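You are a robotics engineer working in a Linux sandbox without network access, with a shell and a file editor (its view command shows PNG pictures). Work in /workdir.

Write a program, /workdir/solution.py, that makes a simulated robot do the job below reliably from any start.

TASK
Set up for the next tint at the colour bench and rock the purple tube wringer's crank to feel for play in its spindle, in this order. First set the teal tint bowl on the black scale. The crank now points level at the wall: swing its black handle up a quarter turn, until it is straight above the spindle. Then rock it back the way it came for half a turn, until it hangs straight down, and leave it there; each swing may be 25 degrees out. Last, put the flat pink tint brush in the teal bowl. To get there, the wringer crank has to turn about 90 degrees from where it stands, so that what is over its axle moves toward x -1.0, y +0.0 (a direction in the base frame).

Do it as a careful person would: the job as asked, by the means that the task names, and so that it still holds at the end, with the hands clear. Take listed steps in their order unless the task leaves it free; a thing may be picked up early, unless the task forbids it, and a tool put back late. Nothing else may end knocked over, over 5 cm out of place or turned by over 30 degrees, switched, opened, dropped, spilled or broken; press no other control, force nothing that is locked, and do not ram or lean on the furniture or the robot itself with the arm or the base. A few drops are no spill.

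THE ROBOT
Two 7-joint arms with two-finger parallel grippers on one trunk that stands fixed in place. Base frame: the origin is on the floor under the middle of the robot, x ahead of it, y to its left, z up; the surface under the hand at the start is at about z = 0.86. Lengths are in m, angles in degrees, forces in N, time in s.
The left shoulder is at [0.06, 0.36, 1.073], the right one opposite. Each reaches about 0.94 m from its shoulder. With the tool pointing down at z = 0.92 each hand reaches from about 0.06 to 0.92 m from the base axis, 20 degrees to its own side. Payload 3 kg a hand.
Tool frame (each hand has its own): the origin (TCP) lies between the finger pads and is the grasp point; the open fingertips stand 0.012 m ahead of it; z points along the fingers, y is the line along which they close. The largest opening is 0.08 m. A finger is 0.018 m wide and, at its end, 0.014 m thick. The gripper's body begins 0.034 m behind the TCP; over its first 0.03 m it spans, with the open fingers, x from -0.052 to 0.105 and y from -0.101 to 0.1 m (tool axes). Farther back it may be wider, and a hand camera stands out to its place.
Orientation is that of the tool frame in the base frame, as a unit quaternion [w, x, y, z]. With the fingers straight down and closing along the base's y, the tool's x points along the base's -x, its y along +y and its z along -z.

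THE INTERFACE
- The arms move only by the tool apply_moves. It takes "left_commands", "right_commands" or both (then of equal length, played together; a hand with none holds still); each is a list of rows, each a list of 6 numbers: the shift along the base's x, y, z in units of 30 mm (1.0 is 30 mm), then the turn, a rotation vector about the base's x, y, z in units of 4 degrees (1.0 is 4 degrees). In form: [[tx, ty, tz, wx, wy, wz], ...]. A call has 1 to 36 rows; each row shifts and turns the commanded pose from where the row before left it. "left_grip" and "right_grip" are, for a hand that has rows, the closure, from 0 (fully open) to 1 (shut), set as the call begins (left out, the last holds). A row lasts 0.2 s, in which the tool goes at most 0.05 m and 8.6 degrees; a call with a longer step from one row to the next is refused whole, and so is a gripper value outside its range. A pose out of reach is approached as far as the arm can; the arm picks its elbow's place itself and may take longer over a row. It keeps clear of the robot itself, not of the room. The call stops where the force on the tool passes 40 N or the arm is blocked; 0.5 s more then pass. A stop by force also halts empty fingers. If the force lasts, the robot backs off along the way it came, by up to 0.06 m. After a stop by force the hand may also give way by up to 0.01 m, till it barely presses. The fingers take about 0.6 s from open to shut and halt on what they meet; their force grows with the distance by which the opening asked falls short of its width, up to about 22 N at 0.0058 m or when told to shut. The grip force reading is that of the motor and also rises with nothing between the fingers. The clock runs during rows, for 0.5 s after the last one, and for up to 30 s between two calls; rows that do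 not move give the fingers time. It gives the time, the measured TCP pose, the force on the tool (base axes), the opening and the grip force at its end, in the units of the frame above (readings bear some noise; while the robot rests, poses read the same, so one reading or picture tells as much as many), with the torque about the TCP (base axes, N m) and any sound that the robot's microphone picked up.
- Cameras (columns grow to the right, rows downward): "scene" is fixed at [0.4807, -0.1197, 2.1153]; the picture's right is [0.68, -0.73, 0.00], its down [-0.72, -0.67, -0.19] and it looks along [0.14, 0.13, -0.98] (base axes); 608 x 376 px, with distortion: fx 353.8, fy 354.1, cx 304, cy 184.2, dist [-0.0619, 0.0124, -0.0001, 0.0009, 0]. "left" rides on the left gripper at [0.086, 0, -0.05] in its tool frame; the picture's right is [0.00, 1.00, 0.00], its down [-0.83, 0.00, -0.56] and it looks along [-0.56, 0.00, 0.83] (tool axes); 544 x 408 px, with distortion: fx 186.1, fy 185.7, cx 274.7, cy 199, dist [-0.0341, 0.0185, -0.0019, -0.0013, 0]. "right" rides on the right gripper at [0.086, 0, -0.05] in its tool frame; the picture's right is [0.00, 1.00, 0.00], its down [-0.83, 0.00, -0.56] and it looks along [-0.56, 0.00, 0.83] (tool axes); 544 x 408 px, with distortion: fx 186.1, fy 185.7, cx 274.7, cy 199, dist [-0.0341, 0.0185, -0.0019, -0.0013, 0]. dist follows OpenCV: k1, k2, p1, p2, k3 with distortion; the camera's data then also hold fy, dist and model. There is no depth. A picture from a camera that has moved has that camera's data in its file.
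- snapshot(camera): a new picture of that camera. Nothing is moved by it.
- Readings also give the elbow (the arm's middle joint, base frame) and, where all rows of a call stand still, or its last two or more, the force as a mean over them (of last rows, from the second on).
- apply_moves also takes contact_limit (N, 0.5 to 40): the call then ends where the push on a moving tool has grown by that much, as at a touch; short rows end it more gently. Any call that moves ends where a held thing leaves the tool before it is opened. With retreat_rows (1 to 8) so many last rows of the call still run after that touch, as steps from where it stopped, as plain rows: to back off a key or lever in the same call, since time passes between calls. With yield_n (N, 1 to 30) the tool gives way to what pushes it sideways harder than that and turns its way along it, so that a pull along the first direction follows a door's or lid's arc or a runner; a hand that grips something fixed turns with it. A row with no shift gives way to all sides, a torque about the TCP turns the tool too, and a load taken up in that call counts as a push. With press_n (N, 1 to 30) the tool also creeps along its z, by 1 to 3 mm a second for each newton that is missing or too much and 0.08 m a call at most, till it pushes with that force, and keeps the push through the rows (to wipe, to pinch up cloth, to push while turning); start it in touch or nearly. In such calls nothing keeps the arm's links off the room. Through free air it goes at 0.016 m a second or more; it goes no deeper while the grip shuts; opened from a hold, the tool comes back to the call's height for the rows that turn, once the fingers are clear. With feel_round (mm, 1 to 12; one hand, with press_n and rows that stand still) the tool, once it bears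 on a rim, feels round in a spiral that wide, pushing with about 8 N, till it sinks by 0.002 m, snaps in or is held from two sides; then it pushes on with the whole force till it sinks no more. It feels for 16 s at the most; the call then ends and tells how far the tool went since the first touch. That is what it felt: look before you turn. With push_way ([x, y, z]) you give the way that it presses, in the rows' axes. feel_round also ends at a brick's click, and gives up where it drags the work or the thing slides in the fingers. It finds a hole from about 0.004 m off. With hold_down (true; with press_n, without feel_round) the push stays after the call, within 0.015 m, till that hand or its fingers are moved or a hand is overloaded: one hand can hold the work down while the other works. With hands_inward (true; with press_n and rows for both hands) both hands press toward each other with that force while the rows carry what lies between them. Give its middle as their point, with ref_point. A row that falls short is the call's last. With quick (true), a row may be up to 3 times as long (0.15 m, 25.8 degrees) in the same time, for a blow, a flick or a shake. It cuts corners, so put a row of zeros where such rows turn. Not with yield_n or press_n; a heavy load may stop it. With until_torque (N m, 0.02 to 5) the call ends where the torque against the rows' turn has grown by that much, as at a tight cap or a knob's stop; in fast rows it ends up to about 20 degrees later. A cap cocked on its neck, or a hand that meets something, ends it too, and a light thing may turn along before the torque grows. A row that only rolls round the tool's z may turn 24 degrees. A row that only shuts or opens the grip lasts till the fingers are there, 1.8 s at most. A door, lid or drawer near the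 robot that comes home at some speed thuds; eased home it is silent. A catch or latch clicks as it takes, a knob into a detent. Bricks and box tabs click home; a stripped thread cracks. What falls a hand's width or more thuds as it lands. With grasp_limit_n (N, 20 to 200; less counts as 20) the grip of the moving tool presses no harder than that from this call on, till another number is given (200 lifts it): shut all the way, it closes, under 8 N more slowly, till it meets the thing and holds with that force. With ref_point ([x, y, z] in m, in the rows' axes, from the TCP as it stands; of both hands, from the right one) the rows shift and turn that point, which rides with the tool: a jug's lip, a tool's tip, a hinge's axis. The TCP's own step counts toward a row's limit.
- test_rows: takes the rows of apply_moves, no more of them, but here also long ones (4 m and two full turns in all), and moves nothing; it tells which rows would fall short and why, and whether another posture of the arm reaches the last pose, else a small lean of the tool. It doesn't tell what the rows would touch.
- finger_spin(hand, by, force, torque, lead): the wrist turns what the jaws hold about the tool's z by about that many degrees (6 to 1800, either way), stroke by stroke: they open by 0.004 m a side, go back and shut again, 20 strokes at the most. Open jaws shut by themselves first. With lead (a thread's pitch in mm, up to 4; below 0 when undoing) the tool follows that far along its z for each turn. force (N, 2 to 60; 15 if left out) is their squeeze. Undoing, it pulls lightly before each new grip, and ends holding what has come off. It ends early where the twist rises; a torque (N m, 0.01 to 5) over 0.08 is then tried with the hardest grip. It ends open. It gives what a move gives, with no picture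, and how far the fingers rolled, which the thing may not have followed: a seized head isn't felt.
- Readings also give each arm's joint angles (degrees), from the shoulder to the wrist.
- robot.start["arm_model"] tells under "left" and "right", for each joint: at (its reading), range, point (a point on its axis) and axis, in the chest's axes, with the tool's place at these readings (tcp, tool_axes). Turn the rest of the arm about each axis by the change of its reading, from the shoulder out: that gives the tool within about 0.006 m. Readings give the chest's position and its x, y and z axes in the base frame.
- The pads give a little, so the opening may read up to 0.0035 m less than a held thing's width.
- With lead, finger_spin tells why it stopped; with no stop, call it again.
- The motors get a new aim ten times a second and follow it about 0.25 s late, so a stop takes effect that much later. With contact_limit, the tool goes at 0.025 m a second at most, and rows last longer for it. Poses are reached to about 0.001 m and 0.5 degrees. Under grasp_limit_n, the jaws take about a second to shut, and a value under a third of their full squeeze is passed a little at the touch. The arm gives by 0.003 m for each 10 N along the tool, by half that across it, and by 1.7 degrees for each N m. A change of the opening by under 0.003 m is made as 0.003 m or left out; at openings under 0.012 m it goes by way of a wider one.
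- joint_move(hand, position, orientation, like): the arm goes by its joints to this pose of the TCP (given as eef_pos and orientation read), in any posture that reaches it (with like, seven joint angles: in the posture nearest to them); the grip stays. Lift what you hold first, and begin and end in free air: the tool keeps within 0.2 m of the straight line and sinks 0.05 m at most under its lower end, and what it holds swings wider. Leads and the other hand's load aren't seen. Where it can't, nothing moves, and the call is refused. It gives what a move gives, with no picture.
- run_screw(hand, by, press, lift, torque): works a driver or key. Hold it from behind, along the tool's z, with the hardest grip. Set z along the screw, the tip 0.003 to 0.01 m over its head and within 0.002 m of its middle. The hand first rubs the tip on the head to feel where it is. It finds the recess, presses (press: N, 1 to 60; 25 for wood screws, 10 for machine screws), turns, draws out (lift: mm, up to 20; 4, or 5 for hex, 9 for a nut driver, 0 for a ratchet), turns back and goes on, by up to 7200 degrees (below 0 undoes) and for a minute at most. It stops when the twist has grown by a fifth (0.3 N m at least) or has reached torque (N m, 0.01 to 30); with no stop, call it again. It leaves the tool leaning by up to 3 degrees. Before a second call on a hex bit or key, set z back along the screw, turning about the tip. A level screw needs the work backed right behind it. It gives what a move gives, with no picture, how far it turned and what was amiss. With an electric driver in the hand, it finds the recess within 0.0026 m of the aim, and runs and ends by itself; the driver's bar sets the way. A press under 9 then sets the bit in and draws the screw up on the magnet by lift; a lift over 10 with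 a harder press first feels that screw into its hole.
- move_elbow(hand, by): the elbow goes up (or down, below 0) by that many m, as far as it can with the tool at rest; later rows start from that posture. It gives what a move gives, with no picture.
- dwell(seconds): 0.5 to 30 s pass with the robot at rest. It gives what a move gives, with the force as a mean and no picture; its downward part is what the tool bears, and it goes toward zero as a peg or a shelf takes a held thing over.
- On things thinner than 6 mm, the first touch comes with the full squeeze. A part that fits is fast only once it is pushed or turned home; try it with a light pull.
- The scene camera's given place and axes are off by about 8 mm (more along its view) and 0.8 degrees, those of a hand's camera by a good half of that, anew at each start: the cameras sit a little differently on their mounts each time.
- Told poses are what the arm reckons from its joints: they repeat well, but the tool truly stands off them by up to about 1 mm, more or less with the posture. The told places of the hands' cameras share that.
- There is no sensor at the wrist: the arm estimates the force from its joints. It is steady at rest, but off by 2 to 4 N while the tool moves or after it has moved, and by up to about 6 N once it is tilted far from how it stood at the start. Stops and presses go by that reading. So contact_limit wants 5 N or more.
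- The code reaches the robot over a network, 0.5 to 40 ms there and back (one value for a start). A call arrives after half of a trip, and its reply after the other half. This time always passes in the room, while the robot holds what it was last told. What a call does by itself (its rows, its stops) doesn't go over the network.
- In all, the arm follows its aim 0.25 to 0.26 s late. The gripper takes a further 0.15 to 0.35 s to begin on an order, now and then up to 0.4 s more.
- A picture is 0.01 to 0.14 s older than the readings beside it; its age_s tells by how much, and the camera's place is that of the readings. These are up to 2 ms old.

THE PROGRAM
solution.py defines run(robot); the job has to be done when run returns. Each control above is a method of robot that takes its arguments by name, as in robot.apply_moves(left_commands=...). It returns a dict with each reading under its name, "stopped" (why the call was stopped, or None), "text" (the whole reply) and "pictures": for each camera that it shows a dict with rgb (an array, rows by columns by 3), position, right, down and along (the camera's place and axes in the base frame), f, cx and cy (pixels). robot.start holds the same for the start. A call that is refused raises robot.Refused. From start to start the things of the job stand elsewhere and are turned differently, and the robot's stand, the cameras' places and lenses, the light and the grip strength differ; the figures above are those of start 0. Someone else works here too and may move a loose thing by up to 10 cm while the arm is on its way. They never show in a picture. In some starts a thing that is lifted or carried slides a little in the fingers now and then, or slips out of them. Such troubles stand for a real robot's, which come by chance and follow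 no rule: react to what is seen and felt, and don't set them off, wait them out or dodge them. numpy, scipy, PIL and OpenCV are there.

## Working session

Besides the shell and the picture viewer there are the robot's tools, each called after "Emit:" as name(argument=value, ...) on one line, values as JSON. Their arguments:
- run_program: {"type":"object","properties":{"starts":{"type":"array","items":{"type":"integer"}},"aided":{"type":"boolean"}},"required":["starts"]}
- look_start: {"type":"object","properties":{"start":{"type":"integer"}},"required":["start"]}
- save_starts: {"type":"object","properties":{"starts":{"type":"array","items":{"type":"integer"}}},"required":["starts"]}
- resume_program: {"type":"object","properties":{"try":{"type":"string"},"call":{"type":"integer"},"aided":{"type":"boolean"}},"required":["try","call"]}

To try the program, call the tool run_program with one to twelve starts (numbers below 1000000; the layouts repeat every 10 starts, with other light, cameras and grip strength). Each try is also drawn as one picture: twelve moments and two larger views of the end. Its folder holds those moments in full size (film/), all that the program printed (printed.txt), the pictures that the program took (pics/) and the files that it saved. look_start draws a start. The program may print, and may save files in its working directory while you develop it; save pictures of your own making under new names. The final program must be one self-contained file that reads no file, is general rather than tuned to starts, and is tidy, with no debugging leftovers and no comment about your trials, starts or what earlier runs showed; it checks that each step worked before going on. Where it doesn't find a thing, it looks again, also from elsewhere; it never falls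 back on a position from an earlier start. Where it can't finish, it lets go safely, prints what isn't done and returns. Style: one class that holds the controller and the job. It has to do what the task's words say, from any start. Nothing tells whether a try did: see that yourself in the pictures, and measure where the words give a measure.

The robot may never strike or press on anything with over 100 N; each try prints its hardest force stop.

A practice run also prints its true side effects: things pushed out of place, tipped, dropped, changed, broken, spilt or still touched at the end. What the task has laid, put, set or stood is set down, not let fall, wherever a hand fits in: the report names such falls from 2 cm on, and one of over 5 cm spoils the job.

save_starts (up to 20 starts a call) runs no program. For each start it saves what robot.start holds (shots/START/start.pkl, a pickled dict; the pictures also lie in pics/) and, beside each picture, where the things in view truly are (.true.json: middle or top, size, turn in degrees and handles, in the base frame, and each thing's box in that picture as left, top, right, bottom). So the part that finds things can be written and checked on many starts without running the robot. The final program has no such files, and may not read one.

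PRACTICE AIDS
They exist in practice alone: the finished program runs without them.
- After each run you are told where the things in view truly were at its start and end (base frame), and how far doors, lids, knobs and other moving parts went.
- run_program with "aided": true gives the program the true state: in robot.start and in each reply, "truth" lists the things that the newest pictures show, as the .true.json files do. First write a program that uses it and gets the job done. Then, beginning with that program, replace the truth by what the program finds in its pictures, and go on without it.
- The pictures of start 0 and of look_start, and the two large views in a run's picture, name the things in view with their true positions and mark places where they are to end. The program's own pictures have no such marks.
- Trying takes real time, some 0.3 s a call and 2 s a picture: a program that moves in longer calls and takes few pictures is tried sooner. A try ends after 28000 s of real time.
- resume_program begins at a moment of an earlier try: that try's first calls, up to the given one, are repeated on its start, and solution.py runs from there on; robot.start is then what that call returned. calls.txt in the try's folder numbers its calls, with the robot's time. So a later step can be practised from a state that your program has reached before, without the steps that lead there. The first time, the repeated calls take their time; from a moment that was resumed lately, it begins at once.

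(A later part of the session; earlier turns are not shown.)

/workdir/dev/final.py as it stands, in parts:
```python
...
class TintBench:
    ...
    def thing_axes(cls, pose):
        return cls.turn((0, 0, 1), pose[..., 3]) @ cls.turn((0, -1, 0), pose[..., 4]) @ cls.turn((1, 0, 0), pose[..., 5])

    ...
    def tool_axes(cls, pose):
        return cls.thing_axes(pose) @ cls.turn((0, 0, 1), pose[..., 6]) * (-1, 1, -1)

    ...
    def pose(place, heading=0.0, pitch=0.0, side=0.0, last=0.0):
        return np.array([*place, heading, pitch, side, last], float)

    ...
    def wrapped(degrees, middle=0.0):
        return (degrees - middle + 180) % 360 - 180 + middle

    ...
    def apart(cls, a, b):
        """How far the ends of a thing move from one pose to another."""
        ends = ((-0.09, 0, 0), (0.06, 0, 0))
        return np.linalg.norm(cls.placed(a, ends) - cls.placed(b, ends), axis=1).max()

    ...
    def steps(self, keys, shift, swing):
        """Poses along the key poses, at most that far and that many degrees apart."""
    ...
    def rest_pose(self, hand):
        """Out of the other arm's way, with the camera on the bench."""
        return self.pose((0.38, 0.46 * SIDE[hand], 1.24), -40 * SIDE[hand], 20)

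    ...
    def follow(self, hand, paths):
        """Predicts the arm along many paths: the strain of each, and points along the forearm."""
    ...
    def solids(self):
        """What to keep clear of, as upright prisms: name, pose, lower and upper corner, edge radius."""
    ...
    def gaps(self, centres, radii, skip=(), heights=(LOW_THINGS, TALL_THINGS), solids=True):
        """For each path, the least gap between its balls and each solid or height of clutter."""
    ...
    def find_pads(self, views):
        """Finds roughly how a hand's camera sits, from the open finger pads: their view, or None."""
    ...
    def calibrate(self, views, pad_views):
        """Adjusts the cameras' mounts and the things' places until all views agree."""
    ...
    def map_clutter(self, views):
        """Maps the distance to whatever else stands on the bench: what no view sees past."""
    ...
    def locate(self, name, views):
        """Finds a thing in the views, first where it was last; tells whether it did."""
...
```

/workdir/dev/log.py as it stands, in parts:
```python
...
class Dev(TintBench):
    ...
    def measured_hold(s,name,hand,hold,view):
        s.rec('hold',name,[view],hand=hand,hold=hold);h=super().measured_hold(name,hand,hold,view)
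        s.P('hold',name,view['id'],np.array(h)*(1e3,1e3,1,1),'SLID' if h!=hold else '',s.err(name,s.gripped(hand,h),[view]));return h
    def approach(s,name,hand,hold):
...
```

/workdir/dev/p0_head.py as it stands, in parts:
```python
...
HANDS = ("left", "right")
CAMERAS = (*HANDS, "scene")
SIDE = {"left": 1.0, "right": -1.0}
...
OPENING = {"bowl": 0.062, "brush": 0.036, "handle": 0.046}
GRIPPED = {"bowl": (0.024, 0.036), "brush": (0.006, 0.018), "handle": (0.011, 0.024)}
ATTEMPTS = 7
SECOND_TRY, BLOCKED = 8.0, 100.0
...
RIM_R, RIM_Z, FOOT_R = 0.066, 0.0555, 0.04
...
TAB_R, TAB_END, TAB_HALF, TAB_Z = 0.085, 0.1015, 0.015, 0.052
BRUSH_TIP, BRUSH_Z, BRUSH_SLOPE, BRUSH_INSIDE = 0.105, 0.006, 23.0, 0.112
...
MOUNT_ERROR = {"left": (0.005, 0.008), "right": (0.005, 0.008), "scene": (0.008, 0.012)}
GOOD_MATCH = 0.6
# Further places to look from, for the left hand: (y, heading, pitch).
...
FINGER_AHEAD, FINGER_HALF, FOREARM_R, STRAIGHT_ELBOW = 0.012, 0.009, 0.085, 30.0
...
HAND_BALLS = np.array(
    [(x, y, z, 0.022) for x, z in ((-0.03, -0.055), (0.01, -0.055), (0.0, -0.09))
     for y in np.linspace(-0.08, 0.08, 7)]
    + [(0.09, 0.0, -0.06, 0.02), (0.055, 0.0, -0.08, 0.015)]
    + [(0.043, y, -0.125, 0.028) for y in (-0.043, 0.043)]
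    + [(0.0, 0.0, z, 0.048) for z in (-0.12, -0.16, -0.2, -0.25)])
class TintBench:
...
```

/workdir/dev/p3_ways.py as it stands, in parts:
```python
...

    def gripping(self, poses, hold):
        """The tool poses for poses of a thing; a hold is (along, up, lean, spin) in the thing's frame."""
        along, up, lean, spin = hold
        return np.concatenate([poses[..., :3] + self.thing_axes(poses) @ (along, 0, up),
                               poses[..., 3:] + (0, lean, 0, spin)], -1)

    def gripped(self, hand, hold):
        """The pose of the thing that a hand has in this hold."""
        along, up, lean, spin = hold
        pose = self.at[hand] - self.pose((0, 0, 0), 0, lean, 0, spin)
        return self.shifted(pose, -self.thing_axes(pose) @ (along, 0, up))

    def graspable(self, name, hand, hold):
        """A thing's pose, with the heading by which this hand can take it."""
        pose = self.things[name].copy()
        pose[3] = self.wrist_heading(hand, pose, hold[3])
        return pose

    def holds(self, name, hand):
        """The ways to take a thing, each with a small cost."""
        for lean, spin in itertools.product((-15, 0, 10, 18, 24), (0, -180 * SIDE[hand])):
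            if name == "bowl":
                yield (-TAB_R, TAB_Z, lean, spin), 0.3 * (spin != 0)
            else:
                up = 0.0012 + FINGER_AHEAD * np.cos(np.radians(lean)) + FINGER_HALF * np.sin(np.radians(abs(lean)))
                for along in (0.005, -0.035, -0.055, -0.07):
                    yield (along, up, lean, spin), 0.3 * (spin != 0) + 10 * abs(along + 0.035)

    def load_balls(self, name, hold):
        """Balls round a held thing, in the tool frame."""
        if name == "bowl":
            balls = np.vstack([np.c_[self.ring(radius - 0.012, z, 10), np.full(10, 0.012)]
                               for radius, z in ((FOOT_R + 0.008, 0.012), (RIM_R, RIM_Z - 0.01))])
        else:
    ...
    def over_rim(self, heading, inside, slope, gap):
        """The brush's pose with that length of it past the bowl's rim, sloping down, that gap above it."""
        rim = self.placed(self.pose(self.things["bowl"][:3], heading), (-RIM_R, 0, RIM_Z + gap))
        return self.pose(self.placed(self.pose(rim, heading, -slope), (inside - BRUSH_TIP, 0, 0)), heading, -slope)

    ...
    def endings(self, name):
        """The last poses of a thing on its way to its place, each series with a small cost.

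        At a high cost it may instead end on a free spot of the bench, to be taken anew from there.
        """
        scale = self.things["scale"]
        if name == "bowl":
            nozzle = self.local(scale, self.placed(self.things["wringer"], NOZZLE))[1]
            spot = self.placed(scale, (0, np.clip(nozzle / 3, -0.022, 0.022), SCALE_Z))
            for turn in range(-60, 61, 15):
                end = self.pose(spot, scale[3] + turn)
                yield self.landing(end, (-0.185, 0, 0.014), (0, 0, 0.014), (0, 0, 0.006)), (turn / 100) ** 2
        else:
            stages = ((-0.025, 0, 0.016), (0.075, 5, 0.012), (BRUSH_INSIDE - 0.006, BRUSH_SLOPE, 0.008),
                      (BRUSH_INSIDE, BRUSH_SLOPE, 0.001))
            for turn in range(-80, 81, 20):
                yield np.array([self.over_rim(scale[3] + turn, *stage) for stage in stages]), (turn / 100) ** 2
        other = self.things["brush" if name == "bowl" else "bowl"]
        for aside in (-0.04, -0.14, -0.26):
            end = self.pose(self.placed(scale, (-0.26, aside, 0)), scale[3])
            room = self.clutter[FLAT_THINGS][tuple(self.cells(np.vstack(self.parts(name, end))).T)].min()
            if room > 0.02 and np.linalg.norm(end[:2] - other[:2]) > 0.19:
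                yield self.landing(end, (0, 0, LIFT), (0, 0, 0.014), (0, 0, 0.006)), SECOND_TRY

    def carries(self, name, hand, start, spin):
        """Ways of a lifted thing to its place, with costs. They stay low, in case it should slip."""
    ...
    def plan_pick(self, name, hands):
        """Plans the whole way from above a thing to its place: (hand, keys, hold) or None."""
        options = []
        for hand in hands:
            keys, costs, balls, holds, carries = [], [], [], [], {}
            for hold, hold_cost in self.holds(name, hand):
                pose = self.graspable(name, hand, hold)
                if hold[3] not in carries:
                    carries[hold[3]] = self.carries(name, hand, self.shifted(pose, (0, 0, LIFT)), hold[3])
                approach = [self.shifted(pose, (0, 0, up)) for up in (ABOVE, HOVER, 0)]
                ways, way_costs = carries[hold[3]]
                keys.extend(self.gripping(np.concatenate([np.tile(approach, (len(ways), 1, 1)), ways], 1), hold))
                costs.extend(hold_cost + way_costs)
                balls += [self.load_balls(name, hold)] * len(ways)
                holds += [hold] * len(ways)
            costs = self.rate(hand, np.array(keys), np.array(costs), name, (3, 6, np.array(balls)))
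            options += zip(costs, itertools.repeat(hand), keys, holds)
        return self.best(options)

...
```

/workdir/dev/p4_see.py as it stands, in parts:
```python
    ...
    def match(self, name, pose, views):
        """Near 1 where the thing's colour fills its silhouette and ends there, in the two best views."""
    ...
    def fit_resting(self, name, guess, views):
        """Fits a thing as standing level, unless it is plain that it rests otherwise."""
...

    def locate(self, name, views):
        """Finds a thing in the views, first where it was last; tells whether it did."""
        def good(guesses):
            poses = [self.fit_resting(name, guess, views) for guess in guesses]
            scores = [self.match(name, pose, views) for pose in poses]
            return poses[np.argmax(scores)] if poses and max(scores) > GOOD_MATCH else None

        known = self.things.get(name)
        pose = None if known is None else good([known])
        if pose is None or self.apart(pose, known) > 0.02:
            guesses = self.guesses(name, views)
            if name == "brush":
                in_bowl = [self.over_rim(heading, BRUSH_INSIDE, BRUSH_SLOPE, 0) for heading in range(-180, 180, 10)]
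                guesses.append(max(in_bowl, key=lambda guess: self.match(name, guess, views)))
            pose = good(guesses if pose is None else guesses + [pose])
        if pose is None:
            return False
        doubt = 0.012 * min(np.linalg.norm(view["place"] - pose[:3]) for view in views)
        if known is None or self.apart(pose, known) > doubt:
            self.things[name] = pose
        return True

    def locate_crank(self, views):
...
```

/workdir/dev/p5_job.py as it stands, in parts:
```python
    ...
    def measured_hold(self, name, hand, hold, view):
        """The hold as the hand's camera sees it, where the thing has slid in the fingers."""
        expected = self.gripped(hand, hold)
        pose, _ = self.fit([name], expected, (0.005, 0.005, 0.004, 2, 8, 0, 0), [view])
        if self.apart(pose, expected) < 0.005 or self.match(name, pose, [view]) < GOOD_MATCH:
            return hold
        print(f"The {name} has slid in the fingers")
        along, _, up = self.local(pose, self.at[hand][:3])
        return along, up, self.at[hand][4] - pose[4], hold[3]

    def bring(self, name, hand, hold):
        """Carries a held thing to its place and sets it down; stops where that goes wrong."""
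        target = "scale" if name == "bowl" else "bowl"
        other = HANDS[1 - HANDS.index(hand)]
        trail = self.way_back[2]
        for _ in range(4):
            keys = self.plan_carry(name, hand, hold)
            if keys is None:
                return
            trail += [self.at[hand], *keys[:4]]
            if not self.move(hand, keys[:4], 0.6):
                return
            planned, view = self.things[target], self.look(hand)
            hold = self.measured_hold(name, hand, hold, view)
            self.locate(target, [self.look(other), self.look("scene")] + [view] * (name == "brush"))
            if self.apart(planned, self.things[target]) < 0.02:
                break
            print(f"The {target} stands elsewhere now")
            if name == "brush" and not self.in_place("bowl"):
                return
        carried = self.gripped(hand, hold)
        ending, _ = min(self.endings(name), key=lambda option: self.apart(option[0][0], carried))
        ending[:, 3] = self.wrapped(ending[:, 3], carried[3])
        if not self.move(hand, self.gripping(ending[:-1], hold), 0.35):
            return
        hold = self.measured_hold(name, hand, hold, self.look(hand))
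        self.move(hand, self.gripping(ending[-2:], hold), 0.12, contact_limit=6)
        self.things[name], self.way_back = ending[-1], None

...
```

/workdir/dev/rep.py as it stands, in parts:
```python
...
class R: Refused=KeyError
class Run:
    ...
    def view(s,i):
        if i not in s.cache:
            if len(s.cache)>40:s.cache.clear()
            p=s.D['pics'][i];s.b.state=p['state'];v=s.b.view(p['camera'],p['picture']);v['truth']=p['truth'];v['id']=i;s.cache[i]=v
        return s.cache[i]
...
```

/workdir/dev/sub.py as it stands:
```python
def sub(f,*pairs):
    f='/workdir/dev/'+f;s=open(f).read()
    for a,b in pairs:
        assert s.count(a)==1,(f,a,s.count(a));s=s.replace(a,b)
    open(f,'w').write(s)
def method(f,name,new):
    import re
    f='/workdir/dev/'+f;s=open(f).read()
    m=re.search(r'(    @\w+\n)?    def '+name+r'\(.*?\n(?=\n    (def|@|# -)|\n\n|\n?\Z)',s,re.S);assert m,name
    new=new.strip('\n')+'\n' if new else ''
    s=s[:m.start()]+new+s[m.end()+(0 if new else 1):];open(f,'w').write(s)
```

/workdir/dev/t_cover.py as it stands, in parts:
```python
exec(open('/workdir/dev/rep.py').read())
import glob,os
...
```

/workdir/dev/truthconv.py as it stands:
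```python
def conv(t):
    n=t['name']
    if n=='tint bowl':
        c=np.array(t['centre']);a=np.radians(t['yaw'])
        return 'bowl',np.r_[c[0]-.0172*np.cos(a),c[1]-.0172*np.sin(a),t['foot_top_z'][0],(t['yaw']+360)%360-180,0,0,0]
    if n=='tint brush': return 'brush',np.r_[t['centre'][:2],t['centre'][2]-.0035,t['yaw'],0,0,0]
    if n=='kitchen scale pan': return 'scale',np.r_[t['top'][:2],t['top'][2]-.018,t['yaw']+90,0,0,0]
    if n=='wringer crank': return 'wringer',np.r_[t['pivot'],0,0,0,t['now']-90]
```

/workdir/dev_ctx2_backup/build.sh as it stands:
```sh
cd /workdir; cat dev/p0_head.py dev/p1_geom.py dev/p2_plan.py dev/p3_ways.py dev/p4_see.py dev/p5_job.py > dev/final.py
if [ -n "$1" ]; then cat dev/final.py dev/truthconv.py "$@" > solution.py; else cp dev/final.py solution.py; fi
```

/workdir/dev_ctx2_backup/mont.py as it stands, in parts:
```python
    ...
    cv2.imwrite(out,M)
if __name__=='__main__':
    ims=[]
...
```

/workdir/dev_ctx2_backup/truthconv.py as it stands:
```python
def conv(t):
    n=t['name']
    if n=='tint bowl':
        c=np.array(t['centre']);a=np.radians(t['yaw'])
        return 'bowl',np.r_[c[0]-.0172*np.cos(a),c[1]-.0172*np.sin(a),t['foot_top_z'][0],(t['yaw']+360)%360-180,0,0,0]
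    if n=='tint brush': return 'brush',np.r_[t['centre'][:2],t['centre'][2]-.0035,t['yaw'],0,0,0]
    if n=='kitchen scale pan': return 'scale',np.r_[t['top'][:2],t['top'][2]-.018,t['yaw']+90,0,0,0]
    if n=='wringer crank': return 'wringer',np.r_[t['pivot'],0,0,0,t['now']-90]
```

View /workdir/pics/cover_bowl.png

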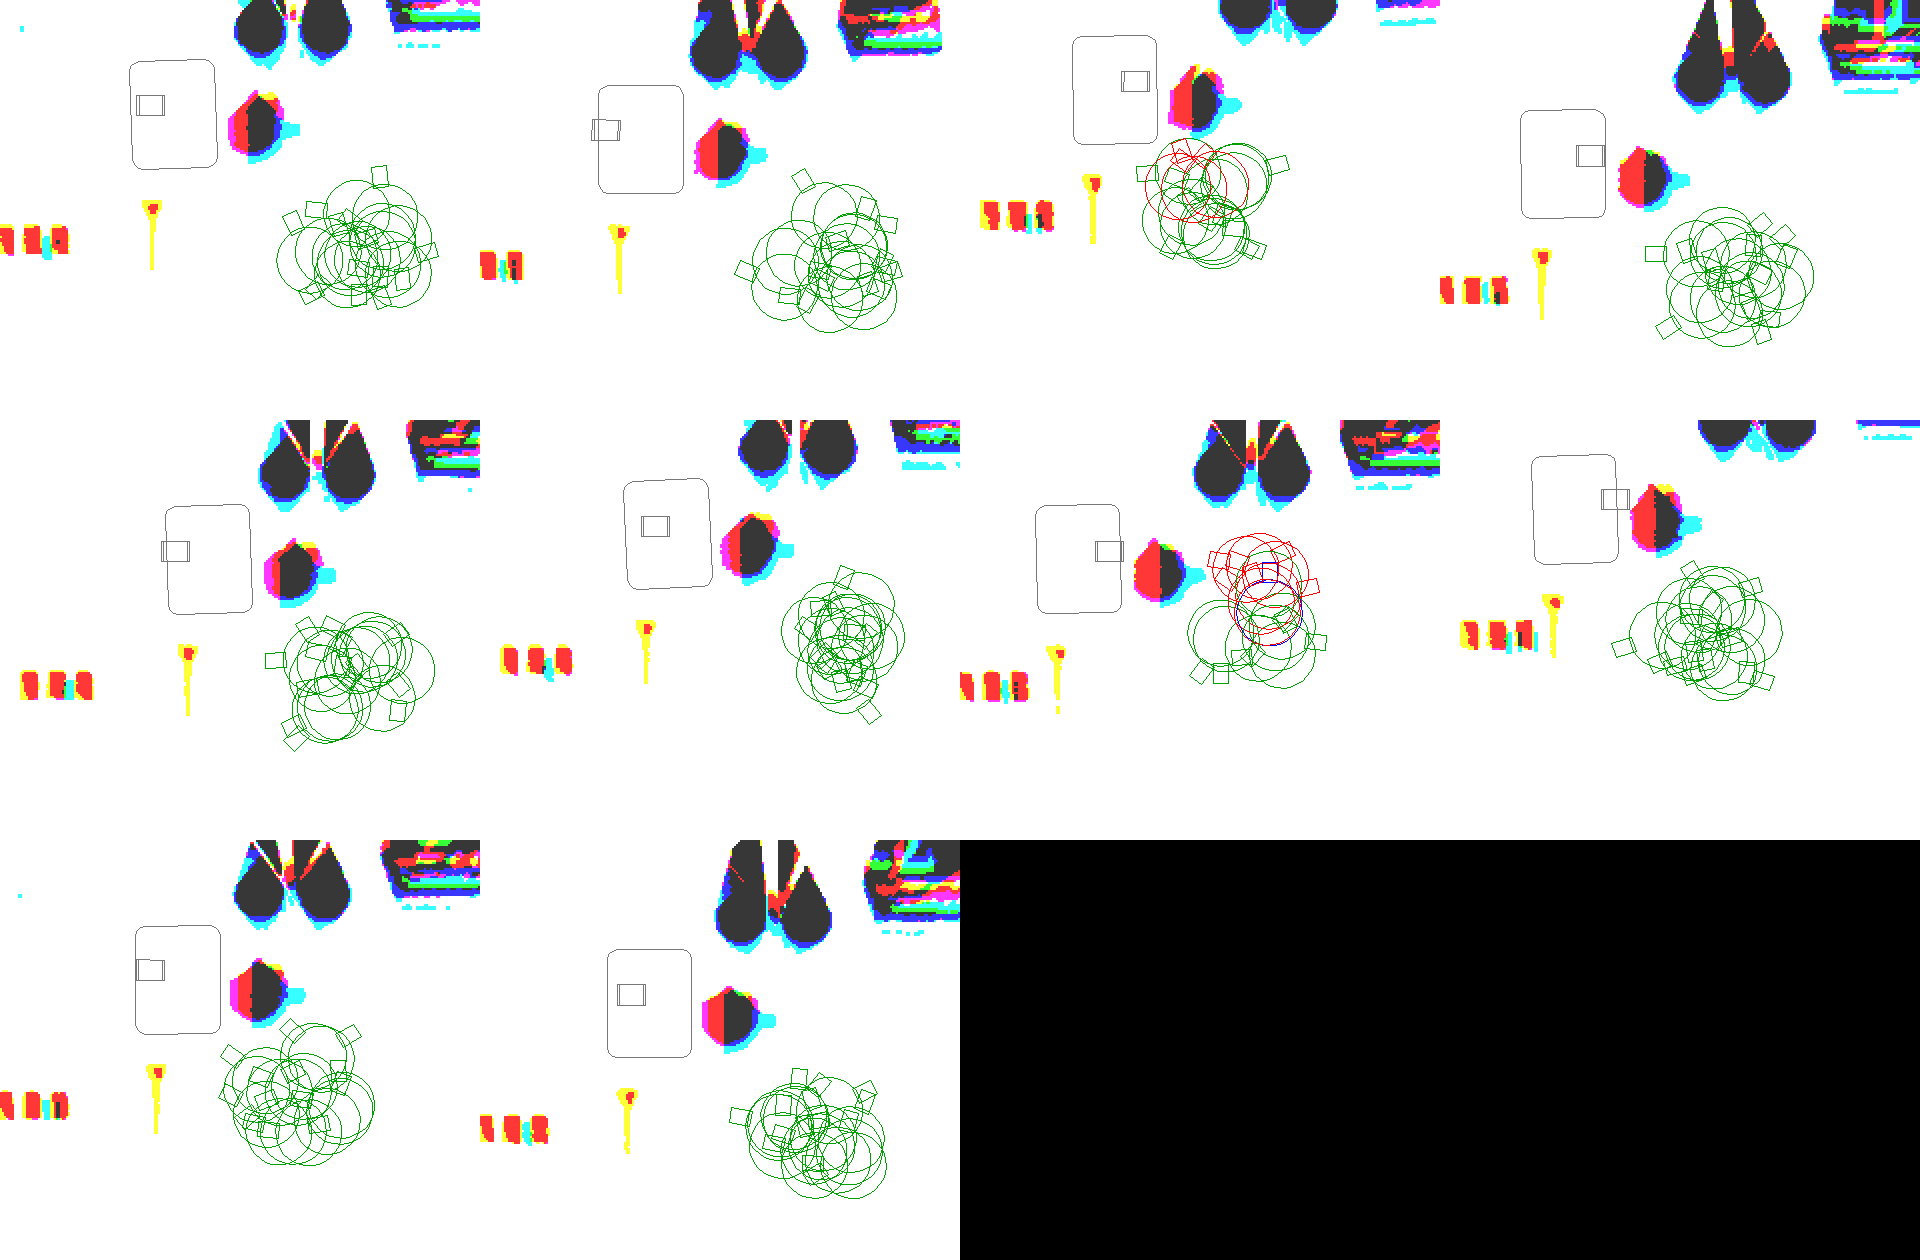

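```bash
cd /workdir; cat > dev/t_why.py <<'EOF'
exec(open('/workdir/dev/rep.py').read())
R.test_rows=lambda s,**k:{'text':'ok'}
def setup(d):
    r=Run(d);b=r.b;b.things={};b.mounts={k:np.zeros(6) for k in CAMERAS}
    V=[r.view(i) for i in range(6)];P=[b.find_pads([v for v in V if v['camera']==h]) for h in HANDS]
    for n in('wringer','scale','bowl','brush'):assert b.locate(n,V)
    b.calibrate(V,P);b.map_clutter([v for v in V if v['camera'] in HANDS]);b.at={h:b.rest_pose(h) for h in HANDS};return b
def why(b,name):
    O=[];best=b.best;b.best=lambda o:O.extend(o);b.plan_pick(name,HANDS);del b.best
    c,h,keys,hold=min(O,key=lambda o:o[0]);print(np.r_[b.things[name][:2]*1e3,b.things[name][3]],round(c,1),h,hold,end=' ')
    if c<100:print();return
    path=b.steps([b.at[h],*keys],.03,10)[None];st,fore=b.follow(h,path);fr=b.tool_axes(path)
    names=['low','tall']+[s[0] for s in b.solids()];sp=lambda B:B[:,:3]@fr.swapaxes(-1,-2)+path[:,:,None,:3]
    f=lambda g,names=names:{n:round(float(x)*1e3) for n,x in zip(names,g[:,0]) if x<0 and n!='bowl'}
    L=b.load_balls(name,hold)
    print('strain',st.round(1),'fore',f(b.gaps(fore,FOREARM_R)),'body',f(b.gaps(sp(HAND_BALLS),HAND_BALLS[:,3])),'load',f(b.gaps(sp(L),L[:,3])+.006))
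if __name__=='__main__':
  for d,pos in(('008_start2',((.66,-.02),(.64,-.06))),('008_start6',((.599,-.148),(.64,-.15),(.68,-.15)))):
    b=setup(d)
    for p in pos:
        for hd in range(-180,180,45):b.things['bowl']=b.pose((*p,.86),hd);why(b,'bowl')
EOF
python3 dev/t_why.py
```

```text
[ 660.  -20. -180.] 104.2 left (-0.085, 0.052, 0, 0) strain [0.5] fore {} body {} load {'tall': -6}
[ 660.  -20. -135.] 1.8 left (-0.085, 0.052, 0, 0) 
[660. -20. -90.] 0.5 left (-0.085, 0.052, 24, 0) 
[660. -20. -45.] 0.5 left (-0.085, 0.052, 24, 0) 
[660. -20.   0.] 0.5 right (-0.085, 0.052, 24, 0) 
[660. -20.  45.] 0.5 right (-0.085, 0.052, 24, 0) 
[660. -20.  90.] 0.6 right (-0.085, 0.052, 24, 0) 
[660. -20. 135.] 103.7 right (-0.085, 0.052, 18, 0) strain [0.3] fore {} body {} load {'tall': -6}
[ 640.  -60. -180.] 103.7 left (-0.085, 0.052, 0, 0) strain [0.7] fore {} body {} load {}
[ 640.  -60. -135.] 102.9 left (-0.085, 0.052, 10, 0) strain [0.] fore {} body {} load {}
[640. -60. -90.] 0.3 left (-0.085, 0.052, 24, 0) 
[640. -60. -45.] 0.2 left (-0.085, 0.052, 24, 0) 
[640. -60.   0.] 0.3 right (-0.085, 0.052, 24, 0) 
[640. -60.  45.] 0.2 right (-0.085, 0.052, 24, 0) 
[640. -60.  90.] 0.3 right (-0.085, 0.052, 24, 0) 
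[640. -60. 135.] 0.8 right (-0.085, 0.052, 24, 0) 
[ 599. -148. -180.] 8.8 right (-0.085, 0.052, -15, 180.0) 
[ 599. -148. -135.] 8.8 left (-0.085, 0.052, -15, 0) 
[ 599. -148.  -90.] 0.8 left (-0.085, 0.052, 0, 0) 
[ 599. -148.  -45.] 0.6 right (-0.085, 0.052, 10, 0) 
[ 599. -148.    0.] 0.4 right (-0.085, 0.052, 24, 0) 
[ 599. -148.   45.] 0.5 right (-0.085, 0.052, 18, 0) 
[ 599. -148.   90.] 0.4 right (-0.085, 0.052, 24, 0) 
[ 599. -148.  135.] 8.7 right (-0.085, 0.052, -15, 0) 
[ 640. -150. -180.] 107.8 right (-0.085, 0.052, 0, 180.0) strain [0.5] fore {} body {'head': -26, 'spouts': -27} load {}
[ 640. -150. -135.] 104.5 left (-0.085, 0.052, 0, 0) strain [0.4] fore {} body {'spouts': -28} load {}
[ 640. -150.  -90.] 1.6 left (-0.085, 0.052, 0, 0) 
[ 640. -150.  -45.] 0.5 right (-0.085, 0.052, 18, 0) 
[ 640. -150.    0.] 0.3 right (-0.085, 0.052, 24, 0) 
[ 640. -150.   45.] 0.4 right (-0.085, 0.052, 24, 0) 
[ 640. -150.   90.] 1.3 right (-0.085, 0.052, 18, 0) 
[ 640. -150.  135.] 104.7 right (-0.085, 0.052, 10, 0) strain [0.2] fore {} body {'spouts': -28} load {}
[ 680. -150. -180.] 113.2 right (-0.085, 0.052, -15, 180.0) strain [0.] fore {} body {'spouts': -36} load {}
[ 680. -150. -135.] 112.8 right (-0.085, 0.052, 0, 180.0) strain [0.5] fore {} body {'head': -26, 'spouts': -42, 'bottles': -14} load {}
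[ 680. -150.  -90.] 103.5 left (-0.085, 0.052, 0, 0) strain [0.1] fore {} body {'spouts': -22} load {}
[ 680. -150.  -45.] 0.6 right (-0.085, 0.052, 18, 0) 
[ 680. -150.    0.] 0.3 right (-0.085, 0.052, 24, 0) 
[ 680. -150.   45.] 0.3 right (-0.085, 0.052, 24, 0) 
[ 680. -150.   90.] 103.2 right (-0.085, 0.052, 24, 0) strain [0.2] fore {} body {'spouts': -22} load {}
[ 680. -150.  135.] 110.1 right (-0.085, 0.052, 0, 0) strain [0.3] fore {} body {'head': -9, 'spouts': -43, 'bottles': -4} load {}
```

```bash
cd /workdir; python3 - <<'EOF'
import sys;sys.path.insert(0,'/workdir/dev')
from sub import *
method('p3_ways.py','gripping','''
    def gripping(self, poses, hold):
        """The tool poses for poses of a thing.

        A hold is (along, up, lean, spin, around): the tool in the thing's frame, once that frame
        is turned by `around`. Only the bowl, when held by its rim, has its frame turned.
        """
        along, up, lean, spin, _ = hold
        return np.concatenate([poses[..., :3] + self.thing_axes(poses) @ (along, 0, up),
                               poses[..., 3:] + (0, lean, 0, spin)], -1)
''')
sub('p3_ways.py',("""        along, up, lean, spin = hold
        pose = self.at""","""        along, up, lean, spin, _ = hold
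        pose = self.at"""),
("        pose = self.things[name].copy()\n","        pose = self.things[name] + self.pose((0, 0, 0), hold[4])\n"),
("""                if hold[3] not in carries:
                    carries[hold[3]] =""","""                if hold[3:] not in carries:
                    carries[hold[3:]] ="""),
("ways, way_costs = carries[hold[3]]","ways, way_costs = carries[hold[3:]]"))
method('p3_ways.py','holds','''
    def holds(self, name, hand):
        """The ways to take a thing, each with a cost: the bowl by its tab or rim, the brush by its handle."""
        for lean, spin in itertools.product((-15, 0, 10, 18, 24), (0, -180 * SIDE[hand])):
            if name == "bowl":
                yield (-TAB_R, TAB_Z, lean, spin, 0), 0.3 * (spin != 0)
            else:
                tilt = np.radians(abs(lean))
                up = 0.0012 + FINGER_AHEAD * np.cos(tilt) + FINGER_HALF * np.sin(tilt)
                for along in (0.005, -0.035, -0.055, -0.07):
                    yield (along, up, lean, spin, 0), 0.3 * (spin != 0) + 10 * abs(along + 0.035)
        if name == "bowl":
            for spin, around in itertools.product((90, -90), range(60, 301, 40)):
                yield (0.004 - RIM_R, RIM_Z - 0.008, 18, spin, around), SECOND_TRY
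''')
sub('p5_job.py',("self.at[hand][4] - pose[4], hold[3]","self.at[hand][4] - pose[4], *hold[3:]"))
sub('p0_head.py',('"bowl": (0.024, 0.036)','"bowl": (0.0008, 0.036)'))
sub('log.py',("np.array(h)*(1e3,1e3,1,1)","np.array(h)*(1e3,1e3,1,1,1)"))
EOF
cat > dev/force_rim.py <<'EOF'

_h=TintBench.holds
def holds(s,name,hand):
    first=not any(e['kind']=='hold' and e['name']==name for e in s.log)
    for h,c in _h(s,name,hand):
        if not first or (h[4] if name=='bowl' else h[0]>0):yield h,c
Dev.holds=holds
EOF
sh dev/build.sh dev/log.py dev/force_rim.py; python3 dev/t_why.py | awk '{print $0}' | cut -c1-150 | grep -v ' 0\.[0-9] \| 1\.[0-9] '
```

```text
[ 660.  -20. -180.] 16.5 left (-0.062, 0.0475, 18, -90, 140) 
[660. -20. 135.] 16.4 right (-0.062, 0.0475, 18, 90, 220) 
[ 640.  -60. -180.] 16.2 right (-0.062, 0.0475, 18, 90, 220) 
[ 640.  -60. -135.] 16.2 right (-0.062, 0.0475, 18, 90, 180) 
[ 599. -148. -180.] 8.8 right (-0.085, 0.052, -15, 180.0, 0) 
[ 599. -148. -135.] 8.8 left (-0.085, 0.052, -15, 0, 0) 
[ 599. -148.  135.] 8.7 right (-0.085, 0.052, -15, 0, 0) 
[ 640. -150. -180.] 16.2 right (-0.062, 0.0475, 18, 90, 180) 
[ 640. -150. -135.] 16.2 right (-0.062, 0.0475, 18, 90, 140) 
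[ 640. -150.  135.] 16.2 right (-0.062, 0.0475, 18, 90, 220) 
[ 680. -150. -180.] 16.2 right (-0.062, 0.0475, 18, 90, 180) 
[ 680. -150. -135.] 16.2 right (-0.062, 0.0475, 18, 90, 140) 
[ 680. -150.  -90.] 16.2 right (-0.062, 0.0475, 18, 90, 100) 
[ 680. -150.   90.] 16.2 right (-0.062, 0.0475, 18, 90, 260) 
[ 680. -150.  135.] 16.2 right (-0.062, 0.0475, 18, 90, 220) 
```

Emit:
run_program(starts=[10,13,16], aided=true)

```text
start 10: the program ran to its end; ended at 174 s after 122 calls; force stops 0; side effects: none; picture: runs/009_start10/film.png
truly, at the start (base frame, m): tint bowl middle [0.495, -0.262, 0.888], turned -37.0 degrees; kitchen scale pan top [0.778, 0.115, 0.878], turned -90.0 degrees; wringer crank middle [0.838, 0.1, 1.108], turned to 90.0 degrees (shut 0.0, open 360.0); tint brush middle [0.529, 0.052, 0.863], turned -8.0 degrees
truly, at the end (base frame, m): tint bowl middle [0.533, -0.134, 0.888], turned 45.0 degrees; kitchen scale pan top [0.778, 0.115, 0.878], turned -90.0 degrees; wringer crank middle [0.838, 0.1, 1.108], turned to 90.0 degrees (shut 0.0, open 360.0); tint brush middle [0.529, 0.052, 0.863], turned -8.0 degrees; sponge middle [0.46, 0.6, 0.876]; colour cream tube middle [0.546, 0.45, 0.869], turned -90.0 degrees; colour cream tube middle [0.546, 0.395, 0.869], turned -90.0 degrees; colour cream tube middle [0.546, 0.34, 0.869], turned -90.0 degrees; tint bowl middle [0.582, 0.58, 0.888], turned 180.0 degrees; tube cap middle [0.61, 0.45, 0.874], turned -90.0 degrees; tube cap middle [0.61, 0.395, 0.874], turned -90.0 degrees; tube cap middle [0.61, 0.34, 0.874], turned -90.0 degrees
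truly, parts that move: wringer crank turns from 0 (shut) to 360 (open) degrees: 90 at the start, 90 to 90 on the way, 90 at the end; kitchen scale tare button slides from 0 (shut) to 2 (open) mm: -0 at the start, -0 to -0 on the way, -0 at the end; 30 vol developer pump slides from 0 (shut) to 13 (open) mm: -0 at the start, -0 to -0 on the way, -0 at the end
Stopped, as the bowl could not be brought to its place. Not done: set the teal bowl on the scale; rock the wringer's crank; put the pink brush in the bowl

start 13: the program ran to its end; ended at 9 s after 8 calls; force stops 0; side effects: none; picture: runs/009_start13/film.png
truly, at the start (base frame, m): tint bowl middle [0.42, -0.123, 0.888], turned -175.0 degrees; kitchen scale pan top [0.678, 0.216, 0.878], turned -90.0 degrees; wringer crank middle [0.738, 0.1, 1.108], turned to 90.0 degrees (shut 0.0, open 360.0); tint brush middle [0.378, 0.123, 0.863], turned -3.0 degrees; 30 vol developer pump middle [0.804, -0.19, 1.105], slid to -0.0 (shut 0.0, open 0.013); 20 vol developer pump middle [0.804, -0.06, 1.105], slid to -0.0 (shut 0.0, open 0.013); colour cream tube middle [0.68, 0.16, 1.08], turned -90.0 degrees
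truly, at the end (base frame, m): tint bowl middle [0.42, -0.123, 0.888], turned -175.0 degrees; kitchen scale pan top [0.678, 0.216, 0.878], turned -90.0 degrees; wringer crank middle [0.738, 0.1, 1.108], turned to 90.0 degrees (shut 0.0, open 360.0); tint brush middle [0.378, 0.123, 0.863], turned -3.0 degrees; colour cream tube middle [0.446, 0.45, 0.869], turned -90.0 degrees; colour cream tube middle [0.446, 0.395, 0.869], turned -90.0 degrees; tube cap middle [0.51, 0.45, 0.874], turned -90.0 degrees; sponge middle [0.36, 0.6, 0.876]; tint bowl middle [0.482, 0.58, 0.888], turned 180.0 degrees; tube cap middle [0.51, 0.395, 0.874], turned -90.0 degrees; colour cream tube middle [0.446, 0.34, 0.869], turned -90.0 degrees; tube cap middle [0.51, 0.34, 0.874], turned -90.0 degrees; tint brush middle [0.415, 0.256, 0.863], turned 0.0 degrees
truly, parts that move: wringer crank turns from 0 (shut) to 360 (open) degrees: 90 at the start, 90 to 90 on the way, 90 at the end; 30 vol developer pump slides from 0 (shut) to 13 (open) mm: -0 at the start, -0 to -0 on the way, -0 at the end; 20 vol developer pump slides from 0 (shut) to 13 (open) mm: -0 at the start, -0 to -0 on the way, -0 at the end
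Stopped, as the bowl could not be brought to its place. Not done: set the teal bowl on the scale; rock the wringer's crank; put the pink brush in the bowl

start 16: the program ran to its end; ended at 176 s after 122 calls; force stops 0; side effects: none; picture: runs/009_start16/film.png
truly, at the start (base frame, m): tint bowl middle [0.584, -0.156, 0.888], turned -154.0 degrees; kitchen scale pan top [0.728, 0.224, 0.878], turned -90.0 degrees; wringer crank middle [0.788, 0.1, 1.108], turned to 90.0 degrees (shut 0.0, open 360.0); tint brush middle [0.465, 0.194, 0.863], turned 0.0 degrees
truly, at the end (base frame, m): tint bowl middle [0.465, -0.057, 0.888], turned -120.0 degrees; kitchen scale pan top [0.728, 0.224, 0.878], turned -90.0 degrees; wringer crank middle [0.788, 0.1, 1.108], turned to 90.0 degrees (shut 0.0, open 360.0); tint brush middle [0.465, 0.194, 0.863], turned 0.0 degrees; colour cream tube middle [0.496, 0.45, 0.869], turned -90.0 degrees; sponge middle [0.41, 0.6, 0.876]; colour cream tube middle [0.496, 0.395, 0.869], turned -90.0 degrees; colour cream tube middle [0.496, 0.34, 0.869], turned -90.0 degrees; tube cap middle [0.56, 0.45, 0.874], turned -90.0 degrees; tint bowl middle [0.532, 0.58, 0.888], turned 180.0 degrees; tube cap middle [0.56, 0.395, 0.874], turned -90.0 degrees; tube cap middle [0.56, 0.34, 0.874], turned -90.0 degrees; tint brush middle [0.465, 0.264, 0.863], turned 0.0 degrees
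truly, parts that move: wringer crank turns from 0 (shut) to 360 (open) degrees: 90 at the start, 90 to 90 on the way, 90 at the end; 20 vol developer pump slides from 0 (shut) to 13 (open) mm: -0 at the start, -0 to -0 on the way, -0 at the end; 30 vol developer pump slides from 0 (shut) to 13 (open) mm: -0 at the start, -0 to -0 on the way, -0 at the end; kitchen scale tare button slides from 0 (shut) to 2 (open) mm: -0 at the start, -0 to -0 on the way, -0 at the end
Stopped, as the bowl could not be brought to its place. Not done: set the teal bowl on the scale; rock the wringer's crank; put the pink brush in the bowl
```

```bash
cd /workdir; cut -c1-190 runs/009_start10/log.txt | sed -n '3,48p'; echo; cut -c1-190 runs/009_start13/log.txt | tail -3; grep width runs/009_start16/log.txt | head -8
```

```text
   5.8 locate wringer ['s0', 'r1', 'l2', 'l3', 'r4', 's5'] True 1.0 err [-5.3  1.2  0.   0.2  0.   0.   0. ] tilt None now 90.0
   5.8 locate scale ['s0', 'r1', 'l2', 'l3', 'r4', 's5'] True 0.91 err [-2.7 -0.2  0.   0.4  0.   0.   0. ] tilt None now None
   5.8 locate bowl ['s0', 'r1', 'l2', 'l3', 'r4', 's5'] True 1.0 err [-3.7  1.9  0.  -0.6  0.   0.   0. ] tilt 0 now None
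   5.8 locate brush ['s0', 'r1', 'l2', 'l3', 'r4', 's5'] True 1.0 err [-4.1  0.9  0.5 -1.   0.   0.   0. ] tilt 0 now None
   5.8 mounts 2 [-0.5  3.   2.   0.3 -0.1 -0.1] [ 7.8 -1.6  5.2  0.5  0.4  0.1] [-6.3  2.4 -5.7 -0.6  0.2  0.4]
   5.8 survey wringer err [-1.  -1.   0.   0.4  0.   0.   0. ] tilt None now 90.0
   5.8 survey scale err [ 2.1 -3.   0.   0.1  0.   0.   0. ] tilt None now None
   5.8 survey bowl err [ 0.5  0.3  0.  -1.2  0.   0.   0. ] tilt 0 now None
   5.8 survey brush err [ 1.4 -1.6  0.5 -0.6  0.   0.   0. ] tilt 0 now None
   5.8 locate scale ['l6', 'r7', 's8'] True 0.88 err [ 2.1 -3.   0.   0.1  0.   0.   0. ] tilt None now None
   5.8 locate bowl ['l6', 'r7', 's8'] True 1.0 err [ 0.5  0.3  0.  -1.2  0.   0.   0. ] tilt 0 now None
   5.8 plan 16.28 min 16.28 ('left', [-0.062, 0.048, 18.0, -90.0, 140.0], 'hd', -78, 0)
  13.8    width 0.062 0.0622 0.0 [0.9, -1.2, 0.3]
  18.8    move l [469, -191, 1027, -78, 18, 0, -90] e [0.8 0.7 0.5] F [2.1, 0.1, -0.2] w 0.0622 q [77, 21, -28, 104, 26, 44, -133] 
  18.8 locate bowl ['l9'] True 1.0 err [-0.   4.6  0.  -1.7  0.   0.   0. ] tilt 0 now None
  20.6    move l [469, -186, 958, -79, 18, 0, -90] e [0.1 0.5 0.4] F [1.0, -0.9, -0.4] w 0.0622 q [74, 26, -24, 108, 30, 35, -137] 
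  20.6 approach bowl 10 True err [-0.1  4.5  0.  -1.8  0.   0.   0. ] tilt 0 now None
  23.7    move l [469, -186, 908, -79, 18, 0, -90] e [-0.5 -0.2 -0.2] F [2.2, 0.5, -0.2] w 0.0622 q [73, 30, -21, 108, 36, 31, -142] 
  25.0    width 0 0.003 22.1 [2.4, 0.0, 0.1]
  26.7    move l [469, -186, 940, -79, 18, 0, -90] e [ 0.6 -0.1 -0.3] F [-0.2, 0.0, -2.1] w 0.003 q [74, 28, -23, 107, 32, 35, -139] 
  26.7 plan 8.05 min 8.05 ('left', [-0.062, 0.048, 18.0, -90.0, 140.0], 'hd', -78, 0)
  31.4    move l [459, -148, 940, 0, 18, 0, -90] e [-0.1 -0.2 -0.2] F [0.5, -0.9, -1.3] w 0.003 q [108, 37, -57, 113, 25, 37, -50] 
  31.4 hold bowl 11 [-62.   47.5  18.  -90.  140. ]  err [  0.7  -2.2   2.  135.1   0.    0.    0. ] tilt 3 now None
  31.4 locate scale ['r12', 's13'] True 0.72 err [ 2.1 -3.   0.   0.1  0.   0.   0. ] tilt None now None
  33.4    move l [459, -148, 914, 0, 18, 0, -90] e [-0.1  0.5  0.1] F [0.8, 0.1, 0.4] w 0.003 q [105, 39, -54, 113, 27, 35, -50] 
  33.4 hold bowl 14 [-62.   47.5  18.  -90.  140. ]  err [  0.7  -3.2   2.  135.1   0.    0.    0. ] tilt 3 now None
  35.0    move l [459, -148, 906, 0, 18, 0, -90] e [-0.6 -0.5  0.9] F [1.2, -1.2, 0.8] w 0.003 q [105, 40, -54, 113, 26, 35, -50] 
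  36.5    width 0.062 0.0618 0.0 [0.4, -0.4, -1.0]
  38.0    move l [434, -148, 936, 0, 18, 0, -90] e [0.1 0.3 0.2] F [0.7, -0.8, -0.3] w 0.0618 q [112, 36, -59, 116, 24, 37, -48] 
  43.5    move l [380, 460, 1240, -40, 20, 0, 0] e [ 0.  -0.4 -0.5] F [1.9, -0.3, 0.7] w 0.0618 q [111, 52, -156, 135, 39, 95, -90] 
  44.7    width 0.08 0.0799 0.0 [1.9, -0.3, 0.7]
  44.7 locate scale ['l15', 'r16', 's17'] True 0.89 err [ 2.1 -3.   0.   0.1  0.   0.   0. ] tilt None now None
  44.7 locate bowl ['l15', 'r16', 's17'] True 0.64 err [ -0.3  -2.2  -1.  135.1   0.    0.    0. ] tilt 0 now None
  44.7 plan 0.55 min 0.55 ('right', [-0.085, 0.052, 18.0, 0.0, 0.0], 'hd', 0, 0)
  48.9    width 0.062 0.0622 0.1 [-2.2, 0.3, -1.3]
  52.0    move r [436, -148, 1031, 0, 18, 0, 0] e [-0.6 -0.6  0.5] F [0.7, -0.4, -1.5] w 0.0622 q [7, -27, 26, 155, 3, 34, 29] 
  52.0 locate bowl ['r18'] True 0.64 err [ -1.3  -0.7   0.  137.5   0.    0.    0. ] tilt 0 now None
  53.9    move r [435, -150, 962, 2, 18, 0, 0] e [ 0.1 -0.4  0.5] F [-0.9, -0.4, -1.1] w 0.0622 q [3, -17, 29, 159, -1, 20, 31] 
  53.9 approach bowl 19 True err [ -1.1  -0.6   0.  138.3   0.    0.    0. ] tilt 0 now None
  57.0    move r [435, -152, 912, 3, 18, 0, 0] e [0.  0.8 0.1] F [0.0, -2.1, 0.6] w 0.0622 q [-8, -8, 38, 160, -16, 10, 42] 
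  58.5    width 0 0.0 16.2 [0.0, -2.0, 0.7]
  59.8    width 0.062 0.0622 0.1 [-0.1, -2.0, 0.6]
  61.4    move r [423, -152, 950, 3, 18, 0, 0] e [-0.1 -0.4 -0.1] F [-0.9, -0.4, -0.1] w 0.0622 q [4, -17, 30, 162, -2, 18, 32] 
  65.1    move r [380, -460, 1240, 40, 20, 0, 0] e [-0.7 -0.7 -0.6] F [0.0, 0.3, -1.8] w 0.0622 q [13, -54, -26, 139, -7, 78, -45] 
  66.2    width 0.08 0.0799 0.0 [0.1, 0.3, -1.7]
  66.2 locate scale ['l20', 'r21', 's22'] True 0.89 err [ 2.1 -3.   0.   0.1  0.   0.   0. ] tilt None now None

   5.6 locate scale ['l6', 'r7', 's8'] True 0.89 err [ 1.2 -2.3  0.  -0.1  0.   0.   0. ] tilt None now None
   5.6 locate bowl ['l6', 'r7', 's8'] True 1.0 err [ 1.2 -1.1  0.   0.1  0.   0.   0. ] tilt 0 now None
   5.6 plan None min 111.27 None
  14.2    width 0.062 0.062 0.1 [2.0, 0.8, -1.4]
  24.1    width 0 0.0051 21.7 [1.4, -0.7, 0.7]
  34.0    width 0.062 0.0618 0.1 [0.6, 0.4, 0.0]
  41.1    width 0.08 0.0799 0.0 [1.3, 0.7, 1.1]
  45.3    width 0.062 0.0618 0.0 [1.3, 0.7, 1.1]
  55.3    width 0 0.0 16.6 [1.9, 0.6, 0.5]
  56.6    width 0.062 0.062 0.0 [2.0, 0.6, 0.5]
  63.6    width 0.08 0.0801 0.1 [1.4, 0.6, -0.5]
```

```bash
cd /workdir; python3 - <<'EOF'
import sys;sys.path.insert(0,'/workdir/dev')
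from sub import *
method('p4_see.py','locate','''
    def locate(self, name, views):
        """Finds a thing in the views, first where it was last; tells whether it did."""
        def rated(guess):
            pose = self.fit_resting(name, guess, views)
            return self.match(name, pose, views), pose

        known = self.things.get(name)
        score, pose = (0, None) if known is None else rated(known)
        if score < SURE_MATCH or self.apart(pose, known) > 0.02:
            guesses = self.guesses(name, views) + [pose] * (pose is not None)
            if name == "brush":
                in_bowl = [self.over_rim(heading, BRUSH_INSIDE, BRUSH_SLOPE, 0) for heading in range(-180, 180, 10)]
                guesses.append(max(in_bowl, key=lambda guess: self.match(name, guess, views)))
            score, pose = max([(score + 0.02, pose), *map(rated, guesses)], key=lambda found: found[0])
        if score < GOOD_MATCH:
            return False
        doubt = 0.012 * min(np.linalg.norm(view["place"] - pose[:3]) for view in views)
        if known is None or self.apart(pose, known) > doubt:
            self.things[name] = pose
        return True
''')
sub('p0_head.py',("GOOD_MATCH = 0.6","GOOD_MATCH, SURE_MATCH = 0.6, 0.85"))
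sub('p3_ways.py',("(-0.04, -0.14, -0.26)","(-0.04, -0.14, -0.26, -0.38)"))
sub('p5_job.py',("self.way_back = ending[-1], None","self.way_back = ending[-1] - self.pose((0, 0, 0), hold[4]), None"))
EOF
sh dev/build.sh dev/log.py dev/force_rim.py
cat > dev/t_loc.py <<'EOF'
# replay every logged locate with the present code; show those that end off the truth
exec(open('/workdir/dev/rep.py').read())
import glob,os
for d in sorted(glob.glob('/workdir/runs/'+sys.argv[1])):
    d=os.path.basename(d);r=Run(d);b=r.b;n=0;t0=time.time()
    for e in r.D['log']:
        if e['kind']!='locate' or max(e['views'])>(int(sys.argv[2]) if len(sys.argv)>2 else 999):continue
        V=[r.view(i) for i in e['views']];name=e['name'];b.things=copy.deepcopy(e['things']);ok=b.locate(name,V);n+=1
        p=b.things.get(name);C=[(conv(t)[1],t) for v in V[::-1] for t in v['truth'] if conv(t) and conv(t)[0]==name]
        if not C or p is None:print(d,name,e['views'],ok,'no truth');continue
        T,t=min(C,key=lambda c:round(np.linalg.norm(c[0][:2]-p[:2]),1));x=p-T;x[:3]*=1e3;x[3]=b.wrapped(x[3])
        if not ok or np.abs(x[:2]).max()>8 or abs(x[3])>6:print(d,name,e['views'],ok,round(b.match(name,p,V),2),x,t.get('tilt'))
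    print(d,n,round(time.time()-t0))
EOF
python3 dev/t_loc.py '009_*' 30
```

```text
009_start10 17 6
009_start13 6 3
009_start16 17 6
```

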